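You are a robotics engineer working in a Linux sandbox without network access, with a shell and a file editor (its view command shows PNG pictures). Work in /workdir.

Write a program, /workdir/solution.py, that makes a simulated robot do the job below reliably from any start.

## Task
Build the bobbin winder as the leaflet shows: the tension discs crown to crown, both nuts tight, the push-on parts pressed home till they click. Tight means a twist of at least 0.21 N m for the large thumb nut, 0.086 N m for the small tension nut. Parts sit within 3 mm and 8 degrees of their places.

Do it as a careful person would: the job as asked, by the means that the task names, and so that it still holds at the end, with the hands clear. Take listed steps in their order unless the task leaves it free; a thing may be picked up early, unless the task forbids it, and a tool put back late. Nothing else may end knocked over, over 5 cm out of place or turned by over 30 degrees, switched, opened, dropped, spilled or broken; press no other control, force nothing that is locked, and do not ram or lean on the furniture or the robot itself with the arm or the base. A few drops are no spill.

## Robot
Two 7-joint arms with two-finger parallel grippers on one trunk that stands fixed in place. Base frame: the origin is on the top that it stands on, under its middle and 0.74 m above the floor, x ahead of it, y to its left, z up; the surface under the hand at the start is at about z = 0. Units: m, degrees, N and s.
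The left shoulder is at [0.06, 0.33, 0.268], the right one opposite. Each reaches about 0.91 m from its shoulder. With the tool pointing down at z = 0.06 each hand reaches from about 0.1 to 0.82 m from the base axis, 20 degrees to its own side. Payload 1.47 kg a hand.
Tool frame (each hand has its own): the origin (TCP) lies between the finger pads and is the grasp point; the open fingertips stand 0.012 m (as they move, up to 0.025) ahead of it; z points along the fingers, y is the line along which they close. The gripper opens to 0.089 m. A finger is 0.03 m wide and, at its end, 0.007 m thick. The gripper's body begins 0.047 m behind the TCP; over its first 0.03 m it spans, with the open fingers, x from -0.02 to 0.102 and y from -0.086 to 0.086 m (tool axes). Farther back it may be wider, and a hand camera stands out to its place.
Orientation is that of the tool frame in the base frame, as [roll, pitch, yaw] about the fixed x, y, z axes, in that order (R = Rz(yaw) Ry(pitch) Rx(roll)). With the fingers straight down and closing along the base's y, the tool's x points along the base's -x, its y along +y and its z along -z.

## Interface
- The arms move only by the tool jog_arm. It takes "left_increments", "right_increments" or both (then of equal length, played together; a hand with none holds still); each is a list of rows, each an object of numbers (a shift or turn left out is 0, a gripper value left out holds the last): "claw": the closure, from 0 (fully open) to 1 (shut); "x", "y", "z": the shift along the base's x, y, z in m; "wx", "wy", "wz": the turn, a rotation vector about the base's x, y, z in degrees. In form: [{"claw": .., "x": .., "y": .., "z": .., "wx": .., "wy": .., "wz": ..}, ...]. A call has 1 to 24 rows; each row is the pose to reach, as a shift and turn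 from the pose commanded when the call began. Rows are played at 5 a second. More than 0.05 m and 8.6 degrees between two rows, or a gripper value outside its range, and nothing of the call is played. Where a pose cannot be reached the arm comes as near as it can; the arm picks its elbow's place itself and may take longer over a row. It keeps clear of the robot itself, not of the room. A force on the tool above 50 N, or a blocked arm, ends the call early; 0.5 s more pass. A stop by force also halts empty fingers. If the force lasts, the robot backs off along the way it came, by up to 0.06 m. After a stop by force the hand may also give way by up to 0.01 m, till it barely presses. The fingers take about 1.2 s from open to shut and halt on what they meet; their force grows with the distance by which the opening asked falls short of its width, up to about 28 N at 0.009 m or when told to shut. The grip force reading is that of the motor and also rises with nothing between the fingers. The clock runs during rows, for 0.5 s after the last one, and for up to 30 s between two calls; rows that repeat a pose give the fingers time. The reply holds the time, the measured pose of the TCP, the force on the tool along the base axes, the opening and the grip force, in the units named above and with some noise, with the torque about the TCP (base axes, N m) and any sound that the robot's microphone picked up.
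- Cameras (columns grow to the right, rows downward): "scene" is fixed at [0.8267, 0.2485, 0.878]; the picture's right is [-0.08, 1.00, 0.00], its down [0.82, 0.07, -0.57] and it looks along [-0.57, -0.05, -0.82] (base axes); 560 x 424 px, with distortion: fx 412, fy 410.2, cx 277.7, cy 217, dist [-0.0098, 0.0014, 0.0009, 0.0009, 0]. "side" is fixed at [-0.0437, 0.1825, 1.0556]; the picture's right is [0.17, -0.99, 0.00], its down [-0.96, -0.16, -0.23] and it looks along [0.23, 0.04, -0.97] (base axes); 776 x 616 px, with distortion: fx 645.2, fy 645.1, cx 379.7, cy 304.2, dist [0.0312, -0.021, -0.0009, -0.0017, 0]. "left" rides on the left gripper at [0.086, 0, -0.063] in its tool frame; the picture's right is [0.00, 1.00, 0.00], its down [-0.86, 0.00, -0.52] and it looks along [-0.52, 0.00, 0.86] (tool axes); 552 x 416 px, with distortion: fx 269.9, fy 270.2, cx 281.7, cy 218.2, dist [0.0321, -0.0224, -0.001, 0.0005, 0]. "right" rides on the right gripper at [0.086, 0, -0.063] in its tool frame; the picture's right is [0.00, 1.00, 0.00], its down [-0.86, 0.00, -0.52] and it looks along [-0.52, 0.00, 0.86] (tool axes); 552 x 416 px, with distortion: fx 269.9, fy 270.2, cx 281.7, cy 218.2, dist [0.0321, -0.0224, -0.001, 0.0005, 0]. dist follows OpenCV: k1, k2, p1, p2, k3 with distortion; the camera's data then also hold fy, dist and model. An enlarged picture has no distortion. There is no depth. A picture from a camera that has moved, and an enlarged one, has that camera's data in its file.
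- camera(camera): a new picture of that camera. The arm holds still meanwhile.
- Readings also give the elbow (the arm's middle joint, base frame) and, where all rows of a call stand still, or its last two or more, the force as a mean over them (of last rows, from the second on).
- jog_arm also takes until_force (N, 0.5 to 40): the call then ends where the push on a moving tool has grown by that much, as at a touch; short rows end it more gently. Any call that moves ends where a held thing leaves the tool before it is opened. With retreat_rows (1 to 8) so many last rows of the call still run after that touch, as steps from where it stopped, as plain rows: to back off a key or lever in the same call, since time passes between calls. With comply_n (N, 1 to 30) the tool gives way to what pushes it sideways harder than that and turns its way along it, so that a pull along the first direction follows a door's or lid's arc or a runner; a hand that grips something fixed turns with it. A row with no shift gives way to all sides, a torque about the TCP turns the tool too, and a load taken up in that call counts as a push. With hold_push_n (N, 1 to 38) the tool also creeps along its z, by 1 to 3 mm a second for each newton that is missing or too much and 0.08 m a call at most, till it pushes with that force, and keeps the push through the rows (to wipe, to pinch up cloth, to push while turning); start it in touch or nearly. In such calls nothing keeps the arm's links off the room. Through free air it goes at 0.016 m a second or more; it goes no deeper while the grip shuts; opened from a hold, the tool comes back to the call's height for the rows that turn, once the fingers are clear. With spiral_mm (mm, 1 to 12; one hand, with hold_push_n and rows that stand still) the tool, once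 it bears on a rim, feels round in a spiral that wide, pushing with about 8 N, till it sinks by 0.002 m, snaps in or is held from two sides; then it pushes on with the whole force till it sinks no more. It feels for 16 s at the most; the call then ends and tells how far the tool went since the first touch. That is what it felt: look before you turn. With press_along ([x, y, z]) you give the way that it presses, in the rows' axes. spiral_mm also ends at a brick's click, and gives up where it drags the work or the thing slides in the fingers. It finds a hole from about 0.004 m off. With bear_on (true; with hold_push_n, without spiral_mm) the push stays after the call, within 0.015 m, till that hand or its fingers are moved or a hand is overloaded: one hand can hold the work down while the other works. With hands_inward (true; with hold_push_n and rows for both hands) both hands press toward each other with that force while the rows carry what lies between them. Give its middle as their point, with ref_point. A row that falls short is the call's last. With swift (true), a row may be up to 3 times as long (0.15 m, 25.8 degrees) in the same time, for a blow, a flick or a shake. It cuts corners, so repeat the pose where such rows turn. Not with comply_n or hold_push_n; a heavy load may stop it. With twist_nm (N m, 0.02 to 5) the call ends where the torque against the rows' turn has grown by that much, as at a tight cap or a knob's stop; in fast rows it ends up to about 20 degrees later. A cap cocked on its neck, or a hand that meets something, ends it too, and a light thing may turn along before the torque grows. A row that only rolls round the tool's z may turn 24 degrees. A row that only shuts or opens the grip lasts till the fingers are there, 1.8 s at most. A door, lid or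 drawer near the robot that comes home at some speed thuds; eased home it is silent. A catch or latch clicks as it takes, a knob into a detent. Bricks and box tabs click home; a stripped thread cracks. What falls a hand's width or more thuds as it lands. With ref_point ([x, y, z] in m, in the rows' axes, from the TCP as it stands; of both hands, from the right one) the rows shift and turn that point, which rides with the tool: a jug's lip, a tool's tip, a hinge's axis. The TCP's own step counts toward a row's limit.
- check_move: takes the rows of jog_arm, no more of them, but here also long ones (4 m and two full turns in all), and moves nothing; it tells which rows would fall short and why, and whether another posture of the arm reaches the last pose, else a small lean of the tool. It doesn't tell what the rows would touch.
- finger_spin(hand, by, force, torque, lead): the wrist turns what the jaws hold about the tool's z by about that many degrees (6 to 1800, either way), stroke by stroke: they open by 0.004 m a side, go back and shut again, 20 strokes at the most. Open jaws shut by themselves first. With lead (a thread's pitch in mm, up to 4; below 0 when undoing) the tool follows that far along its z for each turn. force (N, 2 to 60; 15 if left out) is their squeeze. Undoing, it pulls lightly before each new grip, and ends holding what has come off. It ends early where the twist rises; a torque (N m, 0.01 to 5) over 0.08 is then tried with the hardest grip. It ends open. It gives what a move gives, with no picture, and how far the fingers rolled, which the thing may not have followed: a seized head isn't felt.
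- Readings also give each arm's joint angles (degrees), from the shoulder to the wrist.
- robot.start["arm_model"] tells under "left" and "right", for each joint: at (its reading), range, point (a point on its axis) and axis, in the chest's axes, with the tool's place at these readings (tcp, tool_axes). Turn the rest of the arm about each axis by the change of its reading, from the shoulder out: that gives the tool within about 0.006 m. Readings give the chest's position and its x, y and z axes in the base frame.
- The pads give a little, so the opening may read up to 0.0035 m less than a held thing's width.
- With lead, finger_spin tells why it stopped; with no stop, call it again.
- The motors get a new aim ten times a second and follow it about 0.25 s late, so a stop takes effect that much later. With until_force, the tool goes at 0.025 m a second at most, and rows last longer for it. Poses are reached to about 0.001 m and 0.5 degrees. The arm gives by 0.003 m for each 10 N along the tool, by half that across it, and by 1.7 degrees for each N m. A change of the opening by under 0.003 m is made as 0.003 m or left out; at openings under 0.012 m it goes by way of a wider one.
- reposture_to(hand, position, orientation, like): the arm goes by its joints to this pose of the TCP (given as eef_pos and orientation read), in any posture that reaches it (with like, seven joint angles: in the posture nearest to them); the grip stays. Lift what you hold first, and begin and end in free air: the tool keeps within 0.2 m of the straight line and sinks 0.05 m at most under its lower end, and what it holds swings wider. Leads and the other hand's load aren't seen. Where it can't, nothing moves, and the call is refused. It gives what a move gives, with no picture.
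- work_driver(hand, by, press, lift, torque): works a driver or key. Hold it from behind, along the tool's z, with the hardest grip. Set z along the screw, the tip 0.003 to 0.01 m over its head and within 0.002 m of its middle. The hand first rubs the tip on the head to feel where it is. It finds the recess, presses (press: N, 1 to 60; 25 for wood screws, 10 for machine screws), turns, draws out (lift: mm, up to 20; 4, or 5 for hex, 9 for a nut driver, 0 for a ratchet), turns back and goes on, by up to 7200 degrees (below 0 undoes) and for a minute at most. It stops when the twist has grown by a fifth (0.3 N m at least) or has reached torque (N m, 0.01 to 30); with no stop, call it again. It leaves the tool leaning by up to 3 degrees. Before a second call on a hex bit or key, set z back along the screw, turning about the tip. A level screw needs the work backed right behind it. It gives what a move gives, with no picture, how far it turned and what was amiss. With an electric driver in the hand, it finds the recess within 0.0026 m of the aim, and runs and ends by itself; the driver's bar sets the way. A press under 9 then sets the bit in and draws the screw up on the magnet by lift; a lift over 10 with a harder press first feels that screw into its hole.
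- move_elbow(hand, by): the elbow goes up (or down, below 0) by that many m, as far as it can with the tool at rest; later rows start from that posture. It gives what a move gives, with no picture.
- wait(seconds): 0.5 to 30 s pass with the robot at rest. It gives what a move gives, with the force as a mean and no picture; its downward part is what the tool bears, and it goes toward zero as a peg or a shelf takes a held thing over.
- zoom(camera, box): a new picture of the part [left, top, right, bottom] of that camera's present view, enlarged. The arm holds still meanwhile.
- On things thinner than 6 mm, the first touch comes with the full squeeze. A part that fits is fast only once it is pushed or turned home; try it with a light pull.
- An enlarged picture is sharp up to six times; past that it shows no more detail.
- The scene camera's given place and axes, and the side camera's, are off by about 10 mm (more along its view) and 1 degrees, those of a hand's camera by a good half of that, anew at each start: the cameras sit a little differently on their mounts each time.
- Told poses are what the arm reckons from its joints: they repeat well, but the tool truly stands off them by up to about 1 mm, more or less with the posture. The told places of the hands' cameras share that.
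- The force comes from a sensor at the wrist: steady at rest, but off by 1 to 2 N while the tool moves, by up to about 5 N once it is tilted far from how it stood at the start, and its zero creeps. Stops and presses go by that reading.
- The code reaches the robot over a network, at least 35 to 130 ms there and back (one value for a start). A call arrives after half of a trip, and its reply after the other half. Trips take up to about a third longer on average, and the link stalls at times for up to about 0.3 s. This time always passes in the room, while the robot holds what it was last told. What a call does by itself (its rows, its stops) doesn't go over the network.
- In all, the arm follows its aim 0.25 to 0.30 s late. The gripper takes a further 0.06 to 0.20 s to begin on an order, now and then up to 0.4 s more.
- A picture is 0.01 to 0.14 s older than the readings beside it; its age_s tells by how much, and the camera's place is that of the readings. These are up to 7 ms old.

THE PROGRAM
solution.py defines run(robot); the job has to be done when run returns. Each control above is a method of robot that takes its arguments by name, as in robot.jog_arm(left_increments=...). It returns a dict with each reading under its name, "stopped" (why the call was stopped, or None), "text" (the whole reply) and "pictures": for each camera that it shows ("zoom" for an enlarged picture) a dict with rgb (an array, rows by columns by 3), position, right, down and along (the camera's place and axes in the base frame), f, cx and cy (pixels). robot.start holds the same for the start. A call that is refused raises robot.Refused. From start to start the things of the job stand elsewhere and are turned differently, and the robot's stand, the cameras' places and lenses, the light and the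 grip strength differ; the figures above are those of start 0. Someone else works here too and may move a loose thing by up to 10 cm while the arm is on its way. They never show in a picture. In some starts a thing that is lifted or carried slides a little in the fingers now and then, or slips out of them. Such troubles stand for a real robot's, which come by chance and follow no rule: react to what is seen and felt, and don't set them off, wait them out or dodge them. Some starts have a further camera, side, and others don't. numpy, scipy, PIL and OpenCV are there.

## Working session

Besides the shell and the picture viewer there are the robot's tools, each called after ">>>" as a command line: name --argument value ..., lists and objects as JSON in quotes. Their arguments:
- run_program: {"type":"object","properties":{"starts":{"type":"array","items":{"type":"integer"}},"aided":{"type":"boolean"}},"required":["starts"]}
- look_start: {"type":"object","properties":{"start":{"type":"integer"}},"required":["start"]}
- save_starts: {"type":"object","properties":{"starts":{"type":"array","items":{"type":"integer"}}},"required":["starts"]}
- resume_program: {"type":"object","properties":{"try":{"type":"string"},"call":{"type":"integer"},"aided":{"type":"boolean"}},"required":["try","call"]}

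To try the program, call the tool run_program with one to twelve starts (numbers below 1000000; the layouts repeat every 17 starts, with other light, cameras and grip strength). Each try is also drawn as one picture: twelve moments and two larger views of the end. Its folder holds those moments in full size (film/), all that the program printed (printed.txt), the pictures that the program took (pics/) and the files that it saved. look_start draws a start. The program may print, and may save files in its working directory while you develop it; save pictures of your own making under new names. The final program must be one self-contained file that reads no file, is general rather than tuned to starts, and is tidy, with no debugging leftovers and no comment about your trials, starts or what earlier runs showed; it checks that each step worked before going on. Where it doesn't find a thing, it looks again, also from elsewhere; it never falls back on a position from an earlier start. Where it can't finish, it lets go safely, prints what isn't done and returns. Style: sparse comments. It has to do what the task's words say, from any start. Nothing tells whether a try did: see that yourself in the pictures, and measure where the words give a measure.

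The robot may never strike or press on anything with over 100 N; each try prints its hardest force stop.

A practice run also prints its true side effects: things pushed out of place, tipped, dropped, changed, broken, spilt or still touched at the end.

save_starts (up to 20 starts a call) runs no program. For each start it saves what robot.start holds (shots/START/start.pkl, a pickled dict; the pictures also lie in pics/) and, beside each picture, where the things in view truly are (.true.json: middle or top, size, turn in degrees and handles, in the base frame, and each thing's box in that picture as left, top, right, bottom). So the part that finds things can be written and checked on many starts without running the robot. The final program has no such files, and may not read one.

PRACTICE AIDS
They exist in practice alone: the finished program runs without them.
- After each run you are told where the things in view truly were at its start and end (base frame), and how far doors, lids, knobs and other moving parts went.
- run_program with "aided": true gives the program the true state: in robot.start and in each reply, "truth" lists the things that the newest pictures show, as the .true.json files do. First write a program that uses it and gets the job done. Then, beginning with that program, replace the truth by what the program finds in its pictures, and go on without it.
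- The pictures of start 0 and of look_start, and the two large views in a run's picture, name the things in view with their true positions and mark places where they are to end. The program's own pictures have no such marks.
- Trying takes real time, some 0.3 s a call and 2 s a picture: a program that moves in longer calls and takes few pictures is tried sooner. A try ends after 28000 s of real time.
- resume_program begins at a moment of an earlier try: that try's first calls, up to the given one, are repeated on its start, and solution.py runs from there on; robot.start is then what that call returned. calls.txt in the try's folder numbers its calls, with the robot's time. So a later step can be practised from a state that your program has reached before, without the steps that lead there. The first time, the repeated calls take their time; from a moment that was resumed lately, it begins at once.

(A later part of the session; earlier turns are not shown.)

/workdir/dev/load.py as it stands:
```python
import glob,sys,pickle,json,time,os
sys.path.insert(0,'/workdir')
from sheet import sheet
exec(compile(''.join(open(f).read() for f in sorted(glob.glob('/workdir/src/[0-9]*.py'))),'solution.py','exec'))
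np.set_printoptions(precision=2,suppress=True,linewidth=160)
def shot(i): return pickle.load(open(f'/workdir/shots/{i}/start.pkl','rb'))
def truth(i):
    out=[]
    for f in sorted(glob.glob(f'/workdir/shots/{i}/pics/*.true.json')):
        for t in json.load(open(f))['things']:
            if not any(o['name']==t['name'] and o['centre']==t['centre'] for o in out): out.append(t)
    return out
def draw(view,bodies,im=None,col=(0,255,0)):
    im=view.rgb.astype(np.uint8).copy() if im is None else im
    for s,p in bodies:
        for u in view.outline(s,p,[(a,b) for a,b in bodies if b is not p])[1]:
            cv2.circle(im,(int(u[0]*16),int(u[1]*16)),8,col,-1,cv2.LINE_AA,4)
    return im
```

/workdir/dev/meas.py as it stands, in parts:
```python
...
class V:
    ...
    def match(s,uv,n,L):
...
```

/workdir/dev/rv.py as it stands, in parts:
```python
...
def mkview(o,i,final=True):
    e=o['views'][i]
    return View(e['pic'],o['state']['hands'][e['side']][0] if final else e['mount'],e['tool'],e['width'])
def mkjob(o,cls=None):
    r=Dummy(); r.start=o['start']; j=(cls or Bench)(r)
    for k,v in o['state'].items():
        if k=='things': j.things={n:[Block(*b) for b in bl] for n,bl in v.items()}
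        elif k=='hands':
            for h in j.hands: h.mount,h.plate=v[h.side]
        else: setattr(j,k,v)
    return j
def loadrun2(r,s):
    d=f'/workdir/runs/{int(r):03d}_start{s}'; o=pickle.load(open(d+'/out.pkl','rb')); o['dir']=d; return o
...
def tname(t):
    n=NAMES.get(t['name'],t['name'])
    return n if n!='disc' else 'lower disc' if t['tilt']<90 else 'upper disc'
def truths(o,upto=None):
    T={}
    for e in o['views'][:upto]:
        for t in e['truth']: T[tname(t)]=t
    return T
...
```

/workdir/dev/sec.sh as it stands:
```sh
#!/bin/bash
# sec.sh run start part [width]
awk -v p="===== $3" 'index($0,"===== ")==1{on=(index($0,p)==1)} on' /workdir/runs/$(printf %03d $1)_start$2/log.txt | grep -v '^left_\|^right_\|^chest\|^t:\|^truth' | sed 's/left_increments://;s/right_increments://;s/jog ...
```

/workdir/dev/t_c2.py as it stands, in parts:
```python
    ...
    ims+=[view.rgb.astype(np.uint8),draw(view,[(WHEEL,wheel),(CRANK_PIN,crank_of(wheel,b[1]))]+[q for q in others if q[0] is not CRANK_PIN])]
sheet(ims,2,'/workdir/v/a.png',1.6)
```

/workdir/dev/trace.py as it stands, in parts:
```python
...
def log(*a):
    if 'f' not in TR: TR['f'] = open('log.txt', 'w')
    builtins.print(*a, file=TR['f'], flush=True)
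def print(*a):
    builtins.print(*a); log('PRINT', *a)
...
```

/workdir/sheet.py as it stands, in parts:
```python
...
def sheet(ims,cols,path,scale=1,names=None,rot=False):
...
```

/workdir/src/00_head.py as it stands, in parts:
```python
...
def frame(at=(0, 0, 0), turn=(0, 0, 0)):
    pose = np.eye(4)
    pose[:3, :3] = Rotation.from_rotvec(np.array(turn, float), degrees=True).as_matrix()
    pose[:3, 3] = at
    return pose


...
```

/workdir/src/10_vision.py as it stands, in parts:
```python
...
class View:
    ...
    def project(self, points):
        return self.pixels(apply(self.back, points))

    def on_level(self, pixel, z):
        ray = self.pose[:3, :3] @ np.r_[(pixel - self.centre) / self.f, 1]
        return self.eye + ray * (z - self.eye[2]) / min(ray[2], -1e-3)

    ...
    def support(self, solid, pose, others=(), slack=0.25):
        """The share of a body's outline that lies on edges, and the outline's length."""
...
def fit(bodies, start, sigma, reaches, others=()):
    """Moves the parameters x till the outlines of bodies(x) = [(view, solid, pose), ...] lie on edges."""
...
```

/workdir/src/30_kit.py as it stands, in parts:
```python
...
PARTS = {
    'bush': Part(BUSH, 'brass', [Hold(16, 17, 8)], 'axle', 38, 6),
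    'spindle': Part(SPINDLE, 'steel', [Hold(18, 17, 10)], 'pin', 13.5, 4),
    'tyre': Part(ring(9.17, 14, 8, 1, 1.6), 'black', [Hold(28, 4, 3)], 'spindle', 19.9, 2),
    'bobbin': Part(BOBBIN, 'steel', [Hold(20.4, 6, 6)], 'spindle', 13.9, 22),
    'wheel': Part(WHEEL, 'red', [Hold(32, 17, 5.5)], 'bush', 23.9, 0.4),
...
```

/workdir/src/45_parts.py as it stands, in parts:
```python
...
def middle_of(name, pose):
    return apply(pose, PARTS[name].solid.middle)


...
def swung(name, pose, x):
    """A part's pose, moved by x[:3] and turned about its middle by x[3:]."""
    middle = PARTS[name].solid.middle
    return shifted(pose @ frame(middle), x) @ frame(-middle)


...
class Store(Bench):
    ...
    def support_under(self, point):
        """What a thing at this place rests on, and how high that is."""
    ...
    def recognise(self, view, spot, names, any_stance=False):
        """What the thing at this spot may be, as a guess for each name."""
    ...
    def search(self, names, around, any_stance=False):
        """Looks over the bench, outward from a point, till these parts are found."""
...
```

```bash
cd /workdir; cat > dev/easestats.py <<'EOF'
import re,sys,glob,collections
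res=collections.defaultdict(list)
for r in sys.argv[1:]:
  for f in sorted(glob.glob(f'/workdir/runs/{int(r):03d}_start*/log.txt')):
    rows=[]
    for l in open(f):
        m=re.search(r'ease h (\S+) off .*? F \[(.*?)\]',l)
        if m: rows.append((float(m[1]),float(m[2].split()[2])))
        m=re.match(r'(EASED|PRESSED) (.*?) h (\S+)',l)
        if m:
            way=re.search(r'way (\S+)',l); way=float(way[1]) if way else 99
            top=max([F for h,F in rows if h>way-1.2],default=0); mid=max([F for h,F in rows if 1.5<h<=way-1.2],default=0)
            res[m[2]+(' P' if m[1]=='PRESSED' else '')].append(f"{top:.0f}/{mid:.0f}/{float(m[3]):.1f}"+('*' if 'snaps 1' in l else '')); rows=[]
for k,v in res.items(): print(k,' '.join(v))
EOF
python3 dev/easestats.py 18 23; grep -E "CHECK knob|WHEEL|EASED knob|PRESSED knob" runs/023_start16/log.txt; python3 - <<'EOF'
import sys; sys.path.insert(0,'/workdir/dev')
from rv import *
for r,ss in ((23,range(9,17)),(18,(1,3,6))):
  for s in ss:
    T=truths(loadrun2(r,s)); print(s,[(n,T[n]['tilt'],T[n]['centre'][2]) for n in ('wheel','knob','guide post','spool pin','tyre','large nut','small nut','stopper') if n in T])
EOF
```

```text
bush 0/1/0.2 0/0/-0.2 0/-0/0.3 0/2/0.3 0/0/-0.2 0/0/0.4 0/-0/-0.7 0/0/0.1 0/0/-0.2 0/0/-1.3 0/1/0.1 0/2/0.2 0/0/-0.3 0/1/-0.4 0/1/0.1 0/1/-0.5
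spindle 0/0/-0.0 0/-0/-0.3 0/0/0.2 0/0/-0.1 0/0/-0.6 0/0/0.4 0/1/-0.6 0/1/-0.3 0/2/-0.2 0/0/-1.2 0/0/0.0 0/0/0.1 0/0/-0.4 0/0/-0.2 0/0/-0.1 0/0/-0.0
tyre 0/-0/-0.3* 0/0/-2.8 2/6/-5.1* 0/0/-0.5* 0/4/-0.4* 0/20/-2.8 1/8/-1.1* 0/4/-0.1* 0/4/-0.5* 0/4/-2.2 0/0/-0.4* 1/7/-2.5* 0/0/-2.3 0/5/-2.2 0/1/0.1* 0/1/-5.1*
bobbin 0/0/0.0 0/0/-0.2 0/-0/-0.2 0/0/-0.0 1/0/-0.1 0/0/0.4 0/0/-0.4 0/0/-0.3 0/1/0.0 0/0/-1.1 0/0/0.1 0/0/-0.3 0/0/-0.3 0/0/-0.2 0/0/-0.2 0/0/-0.6
wheel 0/25/-2.9 0/33/11.0 0/23/-2.3 0/18/-0.5 2/32/21.2 13/32/21.8 0/33/21.0 15/0/22.9 0/34/21.1 13/33/21.8 16/0/22.8 7/33/15.2 0/19/-1.9 0/33/6.7 0/12/0.3 0/27/-1.1 0/15/-0.6 0/23/1.2 0/26/-1.3 0/13/-0.1 0/29/-1.1 0/25/-1.3
washer 0/-0/4.0 7/18/3.9 0/0/2.2 2/-0/1.6 0/0/3.8 0/0/1.6 0/-0/3.5 0/0/4.1 0/2/1.7 0/0/1.6 0/0/3.8 0/0/1.2
large nut 0/9/8.0 0/0/7.3 0/1/7.3 0/8/7.7 0/0/7.3 0/0/7.1 0/0/7.1 3/2/7.6 0/3/7.5 0/1/7.1 0/0/7.3 0/0/7.4
knob 1/7/4.2 1/1/0.1 0/2/0.3* 0/0/3.4 0/9/6.5 0/0/0.4 0/11/1.9 0/4/2.2 0/0/-1.5* 0/2/1.5 0/6/-0.1* 0/1/-0.2
knob P 0/0/-0.4* 0/3/0.2* 0/0/0.4* 0/11/1.5* 0/1/-1.4* 0/4/-0.3* 0/0/-2.4* 0/5/-0.9* 0/0/-0.4*
lower disc 0/0/0.1 0/1/-0.4 0/6/-0.9 0/0/-0.3 0/0/-0.5 0/0/-0.3 0/6/-1.1 0/-0/0.2 0/1/-0.3 0/0/-0.3 0/0/0.1 0/11/-0.4
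upper disc 1/1/-0.1 0/0/-0.2 0/0/0.0 0/0/0.2 0/0/-0.5 0/1/-0.6 0/2/-1.1 0/0/0.1 0/6/-0.2 0/6/-0.4 3/1/-0.5 0/-0/-0.1
spring 0/0/12.0 0/10/-1.8 0/0/-0.9 0/0/0.2 0/0/-0.4 0/2/-1.0 0/13/-1.4 0/0/0.1 0/0/0.1 0/-0/-0.1 0/0/0.0 0/0/-0.4
small nut 0/-1/7.7 1/0/7.9 0/0/7.2 0/1/7.9 0/0/7.7 0/0/7.9 0/0/8.3 0/0/8.2 0/0/8.0 1/0/8.0 0/0/8.2 0/0/8.1
guide post 0/7/-0.2* 0/8/0.8* 0/0/0.3* 2/6/-0.4* 0/2/-0.1* 0/1/-0.2* 0/0/0.2* 0/0/0.3* 0/-0/-0.1* 0/9/0.1*
tyre P 0/0/-0.4* 0/0/-0.7* 0/0/-0.4* 0/0/-0.8* 0/0/-0.7*
wheel P 0/27/0.4 0/28/0.3
spool pin 3/14/-0.1* 2/18/0.2* 0/24/-1.7* 0/15/-0.2* 2/11/1.0* 5/21/0.2* 3/16/-1.4* 2/11/0.2* 4/14/2.4*
felt 0/0/13.8 2/1/13.8 0/4/13.8 0/0/13.8 0/0/14.2 15/32/60.6 6/1/12.2 0/0/13.4 0/0/13.7 0/0/13.9
spool 0/-0/0.1 0/1/0.6 16/0/66.1 15/0/66.2 1/0/0.1 0/0/0.5 0/-0/-0.2 0/-0/0.2 0/0/-0.1 0/0/0.1 0/10/1.4
stopper 0/17/-1.1* 1/23/-0.6* 0/14/0.7* 0/22/-0.4* 0/7/-0.1* 17/0/10.5 18/0/10.7 16/0/11.6 16/0/11.1 0/20/1.3* 0/13/0.7* 0/14/1.1* 0/22/-0.3*
WHEEL [-69.58  -0.75   6.39] tilt 0.3 bare 24.76 capped -8.40 angle 6.2
EASED knob h -0.13 way 16.4 lift 0.0 snaps 1
WHEEL [-69.57  -0.53   6.5 ] tilt 0.3 bare -6.99 capped 70.52 angle 8.8
CHECK knob [-0.4  -0.06  0.77 -0.68  0.01  0.01] 0.72
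WHEEL [-69.46  -0.44   6.62] tilt 0.8 bare -2.90 capped 66.39 angle 5.6
CHECK knob [-0.49 -0.08  0.8  -0.33  0.05 -0.  ] 0.77
WHEEL [-69.34  -0.36   6.49] tilt 1.0 bare -0.73 capped 75.70 angle 4.1
CHECK knob [-0.34 -0.18  0.76 -0.19  0.   -0.  ] 0.74
WHEEL [-69.38  -0.43   6.75] tilt 0.9 bare 0.55 capped 55.33 angle 3.3
CHECK knob [-0.16 -0.26  0.24 -0.41  0.33 -0.01] 0.75
9 [('wheel', 2, 0.031), ('knob', 2, 0.044), ('guide post', 90, 0.007), ('spool pin', 0, 0.047), ('tyre', 0, 0.022), ('large nut', 0, 0.052), ('small nut', 0, 0.052)]
10 [('wheel', 2, 0.031), ('knob', 2, 0.044), ('guide post', 0, 0.025), ('spool pin', 1, 0.047), ('tyre', 0, 0.022), ('large nut', 0, 0.052), ('small nut', 0, 0.052)]
11 [('wheel', 2, 0.031), ('knob', 2, 0.044), ('guide post', 0, 0.025), ('spool pin', 1, 0.047), ('tyre', 0, 0.022), ('large nut', 0, 0.052), ('small nut', 0, 0.052)]
12 [('wheel', 8, 0.02), ('knob', 86, 0.01), ('guide post', 90, 0.007), ('spool pin', 0, 0.047), ('tyre', 0, 0.022), ('large nut', 0, 0.008), ('small nut', 0, 0.006)]
13 [('wheel', 2, 0.032), ('knob', 2, 0.044), ('guide post', 0, 0.025), ('spool pin', 1, 0.047), ('tyre', 0, 0.022), ('large nut', 0, 0.052), ('small nut', 0, 0.052), ('stopper', 1, 0.087)]
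14 [('wheel', 2, 0.031), ('knob', 2, 0.045), ('guide post', 0, 0.025), ('spool pin', 1, 0.047), ('tyre', 0, 0.022), ('large nut', 0, 0.052), ('small nut', 0, 0.052)]
15 [('wheel', 3, 0.032), ('knob', 3, 0.044), ('guide post', 0, 0.025), ('spool pin', 0, 0.047), ('tyre', 0, 0.022), ('large nut', 0, 0.052), ('small nut', 0, 0.052)]
16 [('wheel', 1, 0.031), ('knob', 1, 0.046), ('guide post', 0, 0.025), ('spool pin', 1, 0.047), ('tyre', 0, 0.022), ('large nut', 0, 0.052), ('small nut', 0, 0.052)]
1 [('wheel', 2, 0.031), ('knob', 2, 0.045), ('guide post', 0, 0.025), ('spool pin', 1, 0.047), ('tyre', 0, 0.022), ('large nut', 0, 0.052), ('small nut', 0, 0.052)]
3 [('wheel', 1, 0.031), ('knob', 1, 0.045), ('guide post', 0, 0.025), ('spool pin', 3, 0.047), ('tyre', 0, 0.022), ('large nut', 0, 0.052), ('small nut', 0, 0.052)]
6 [('wheel', 1, 0.031), ('knob', 1, 0.044), ('guide post', 0, 0.025), ('spool pin', 2, 0.047), ('tyre', 0, 0.022), ('large nut', 0, 0.052), ('small nut', 0, 0.052), ('stopper', 1, 0.124)]
```

```bash
cd /workdir; dev/sec.sh 23 16 knob 220 | tail -42 | grep -vE "view|crank|common|wait"; grep -h "^WHEEL" runs/023_start{9,10,11,13,14,15}/log.txt runs/018_start[136]/log.txt | awk '{printf "%s ", $NF} END {print ""}'
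```

```text
CHECK knob [-0.49 -0.08 0.8 -0.33 0.05 -0. ] 0.77
 [674.1] reposture_to hand:left like:[27, -17, 0, 155, 0, 42, -103] -> [350.6 183.7 112.9] w88.7 F [0. 0.1 0.5] dq 1.0 | 
 [676.2] jog 2r:claw=0.70 -> [350.6 183.5 113. ] w26.7 F [ 0. -0.1 0.7] | 
 [678.6] jog 9r:z=-35.00 until_force:4 -> [351.1 183. 77.9] w26.7 F [ 0.4 -0.1 0.6] | 
 [680.0] jog 4r:x=-4.99 y=4.98 wz=-9.65 until_force:25 -> [346.7 187.4 78.6] w27.5 F [ 3. -3.2 -0.6] | 
 [681.6] jog 2r:claw=0.60 -> [347. 187.2 78.5] w35.2 F [ 0.3 -0.3 0.4] | 
 [682.4] jog 1r:z=35.00 -> [345.5 188.6 112.8] w35.2 F [ 0.3 -0.2 0.2] | 
 [684.0] reposture_to hand:left like:[20, -20, 0, 150, 0, 51, -85] -> [377. 216.7 156.4] w35.2 F [ 0.3 -0.1 0.3] dq 1.0 | 
 [685.8] jog 2r:claw=0.00 -> [377.1 216.7 156.3] w88.5 F [0.3 0. 0.7] | 
WHEEL [-69.34 -0.36 6.49] tilt 1.0 bare -0.73 capped 75.70 angle 4.1
 [689.7] reposture_to hand:left like:[24, -22, 0, 154, 0, 48, -81] -> [353.6 199.4 141.7] w88.5 F [ 0. -0.1 0.4] dq 2.0 | 
CHECK knob [-0.34 -0.18 0.76 -0.19 0. -0. ] 0.74
 [692.3] reposture_to hand:left like:[27, -17, 0, 156, 0, 42, -104] -> [350.1 183.8 112.9] w88.5 F [ 0.2 -0.2 0.4] dq 1.0 | 
 [694.4] jog 2r:claw=0.70 -> [350.2 183.8 113.1] w27.2 F [ 0.3 -0.1 0.5] | 
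 [696.8] jog 9r:z=-35.00 until_force:4 -> [350.2 184.4 78.4] w27.2 F [ 0.4 -0.2 0.3] | 
 [698.0] jog 3r:x=-4.15 y=4.24 wz=-8.18 until_force:25 -> [347.1 187.9 78.7] w28.0 F [ 3.2 -2.4 -0.3] | 
 [699.6] jog 2r:claw=0.60 -> [346. 188.2 78.6] w36.0 F [ 0.4 -0.3 0.6] | 
 [700.4] jog 1r:z=35.00 -> [345.8 188.5 113.2] w36.0 F [ 0.4 -0.2 0.1] | 
 [701.6] reposture_to hand:left like:[20, -20, 0, 150, 0, 51, -115] -> [378. 216.8 156.5] w36.0 F [0.2 0. 0.4] dq 1.0 | 
 [703.4] jog 2r:claw=0.00 -> [377.5 216.5 156.1] w88.7 F [ 0.1 -0.3 0.2] | 
WHEEL [-69.38 -0.43 6.75] tilt 0.9 bare 0.55 capped 55.33 angle 3.3
 [707.5] reposture_to hand:left like:[24, -21, 0, 153, 0, 48, -111] -> [359.3 195.4 141.6] w88.7 F [ 0.7 -0.3 0.2] dq 0.0 | 
CHECK knob [-0.16 -0.26 0.24 -0.41 0.33 -0.01] 0.75
-4.8 -6.6 -6.3 -3.2 -3.4 -0.2 -0.9 -0.4 0.1 -0.2 0.3 -2.1 -2.2 -2.2 5.4 5.7 4.5 4.2 3.6 0.9 1.8 0.7 3.9 3.9 3.1 3.5 2.9 1.8 1.0 1.1 -2.1 15.5 0.8 0.8 
```

```bash
cd /workdir/dev; cat > t_x.py <<'EOF'
from rv import *
import collections
res=collections.defaultdict(list); ims=[]
for r,ss in ((23,range(9,17)),(18,range(8))):
  for s in ss:
    o=loadrun2(r,s); j=mkjob(o,Job); j.built={}; done=set()
    raw={}
    def put_down(view,name,pose): return pose,False
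    j.put_down=put_down
    for i,e in enumerate(o['views']):
        n=e['tag']
        if e['fn']=='inspect' and j.support_under(e['point'])[0]=='board' and n!='spool pin' and n not in done:
            v=mkview(o,i); g=j.recognise(v,e['point'],[n]); done.add(n)
            if n in g and g[n].pose[2,2]>0.9:
                solid=PARTS[n].solid; m=middle_of(n,g[n].pose); out=[]
                for lv in (12,20):
                    pose=frame(v.on_level(v.project(m),lv+solid.middle[2])-solid.middle)
                    x=fit(lambda x:[(v,solid,swung(n,pose,x))],np.zeros(6),[1,1,.02,.02,.02,.1],[1.2,.7,.4,.3]); pose=swung(n,pose,x)
                    out.append(v.support(solid,pose)[0])
                    if n=='washer' and lv==20 and len(ims)<6: ims.append(draw(v,[(solid,pose)])[80:340,130:420])
                T=[t for t in e['truth'] if tname(t)==n]
                res[n].append(f"{s}:{T[0]['foot_top_z'][0]*1000 if T else -1:.0f}:{out[0]:.2f}/{out[1]:.2f}")
for n,v in res.items(): print(n,' '.join(v))
sheet(ims,3,'/workdir/v/a.png',1.4)
EOF
python3 t_x.py
```

```text
tyre 9:20:0.50/0.96 10:20:0.45/0.88 11:12:0.65/0.50 12:20:0.51/0.92 13:20:0.56/0.95 14:20:0.48/0.91 15:20:0.48/0.91 16:20:0.53/0.92 0:20:0.48/0.92 1:20:0.52/0.88 2:20:0.50/0.91 3:20:0.56/0.90 4:20:0.34/0.83 5:20:0.41/0.82 6:20:0.45/0.80 7:20:0.45/0.89
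washer 9:20:0.68/0.81 10:20:0.48/0.82 11:20:0.39/0.77 13:20:0.65/0.82 14:20:0.64/0.80 15:20:0.66/0.79 16:20:0.64/0.80 0:20:0.68/0.80 1:20:0.64/0.79 2:20:0.67/0.83 3:20:0.49/0.85 5:20:0.63/0.69 6:20:0.40/0.85 7:20:0.63/0.85
lower disc 9:20:0.37/0.65 10:20:0.39/0.83 11:20:0.31/0.74 13:20:0.51/0.87 14:20:0.42/0.67 15:20:0.43/0.66 16:20:0.47/0.68 0:20:0.46/0.69 1:20:0.36/0.67 2:20:0.46/0.68 3:20:0.38/0.76 6:20:0.32/0.81
upper disc 9:20:0.28/0.87 11:20:0.32/0.78 13:20:0.31/0.85 14:20:0.28/0.90 15:20:0.33/0.90 16:20:0.25/0.90 0:20:0.24/0.90 1:20:0.40/0.87 2:20:0.44/0.82 6:20:0.39/0.62
spring 9:12:0.73/0.56 10:12:0.74/0.61 11:12:0.79/0.55 13:12:0.86/0.56 14:12:0.78/0.44 15:12:0.83/0.54 16:12:0.80/0.52 1:12:0.74/0.52 2:12:0.66/0.55 3:12:0.71/0.58 6:12:0.80/0.55
felt 10:20:0.54/0.93 11:20:0.57/0.89 13:20:0.49/0.88 14:20:0.51/0.93 15:20:0.51/0.95 16:20:0.57/0.96 1:20:0.47/0.86 3:20:0.52/0.90 6:20:0.49/0.91
stopper 10:-1:0.74/0.44 11:-1:0.65/0.37 13:20:0.54/0.89 14:-1:0.86/0.46 15:-1:0.71/0.32 16:-1:0.80/0.53 1:-1:0.83/0.53 3:-1:0.88/0.59 6:10:0.31/0.41
```

View /workdir/v/a.png

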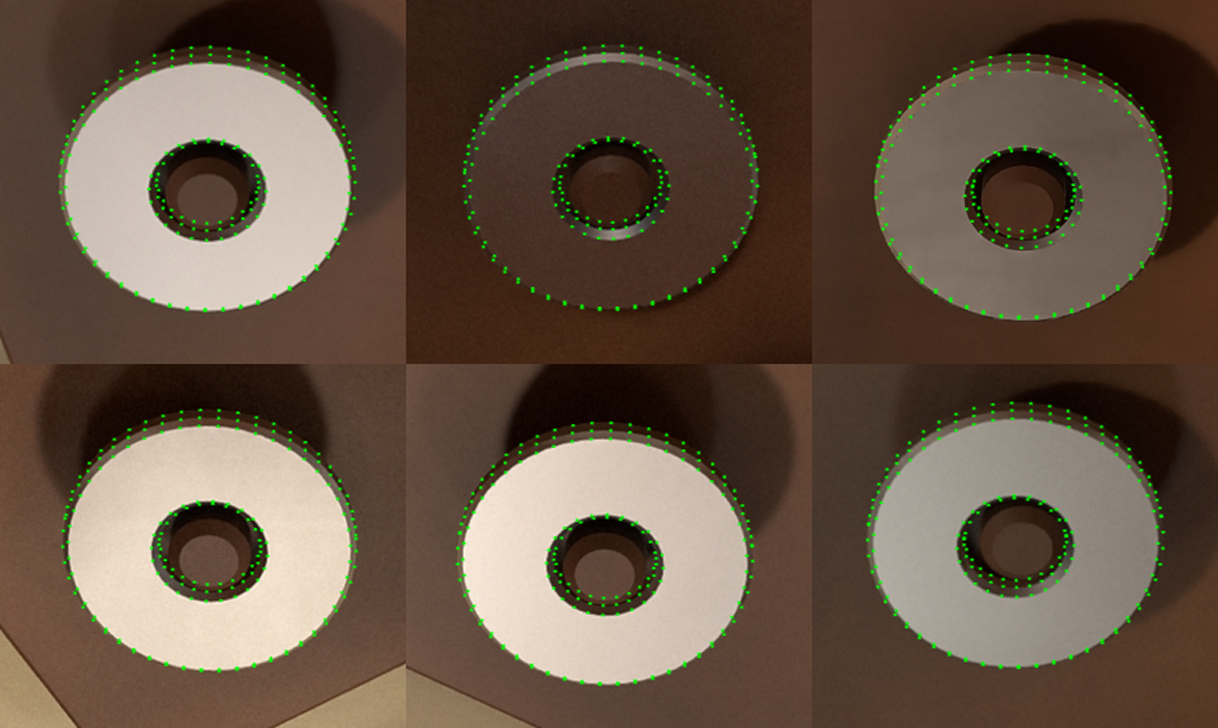

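```bash
cd /workdir; ls; wc -l src/*; cat build.sh
```

```text
build.sh
dev
kin0.py
lib0.py
pics
runs
sheet.py
shots
solution.py
src
src_v1
start0
v
    81 src/00_head.py
   344 src/10_vision.py
   438 src/20_arm.py
   126 src/30_kit.py
   187 src/40_find.py
   290 src/45_parts.py
   257 src/50_pick.py
   326 src/60_job.py
  2049 total
#!/bin/bash
# build.sh [extra dev files...]; with extras the #L lines become code, without they are stripped (final build)
cd /workdir
if [ $# -gt 0 ]; then cat src/[0-9]*.py "$@" | sed 's/#L //' > solution.py; else cat src/[0-9]*.py | grep -v '#L ' > solution.py; fi
python3 -m py_compile solution.py && wc -l solution.py; rm -rf __pycache__
```

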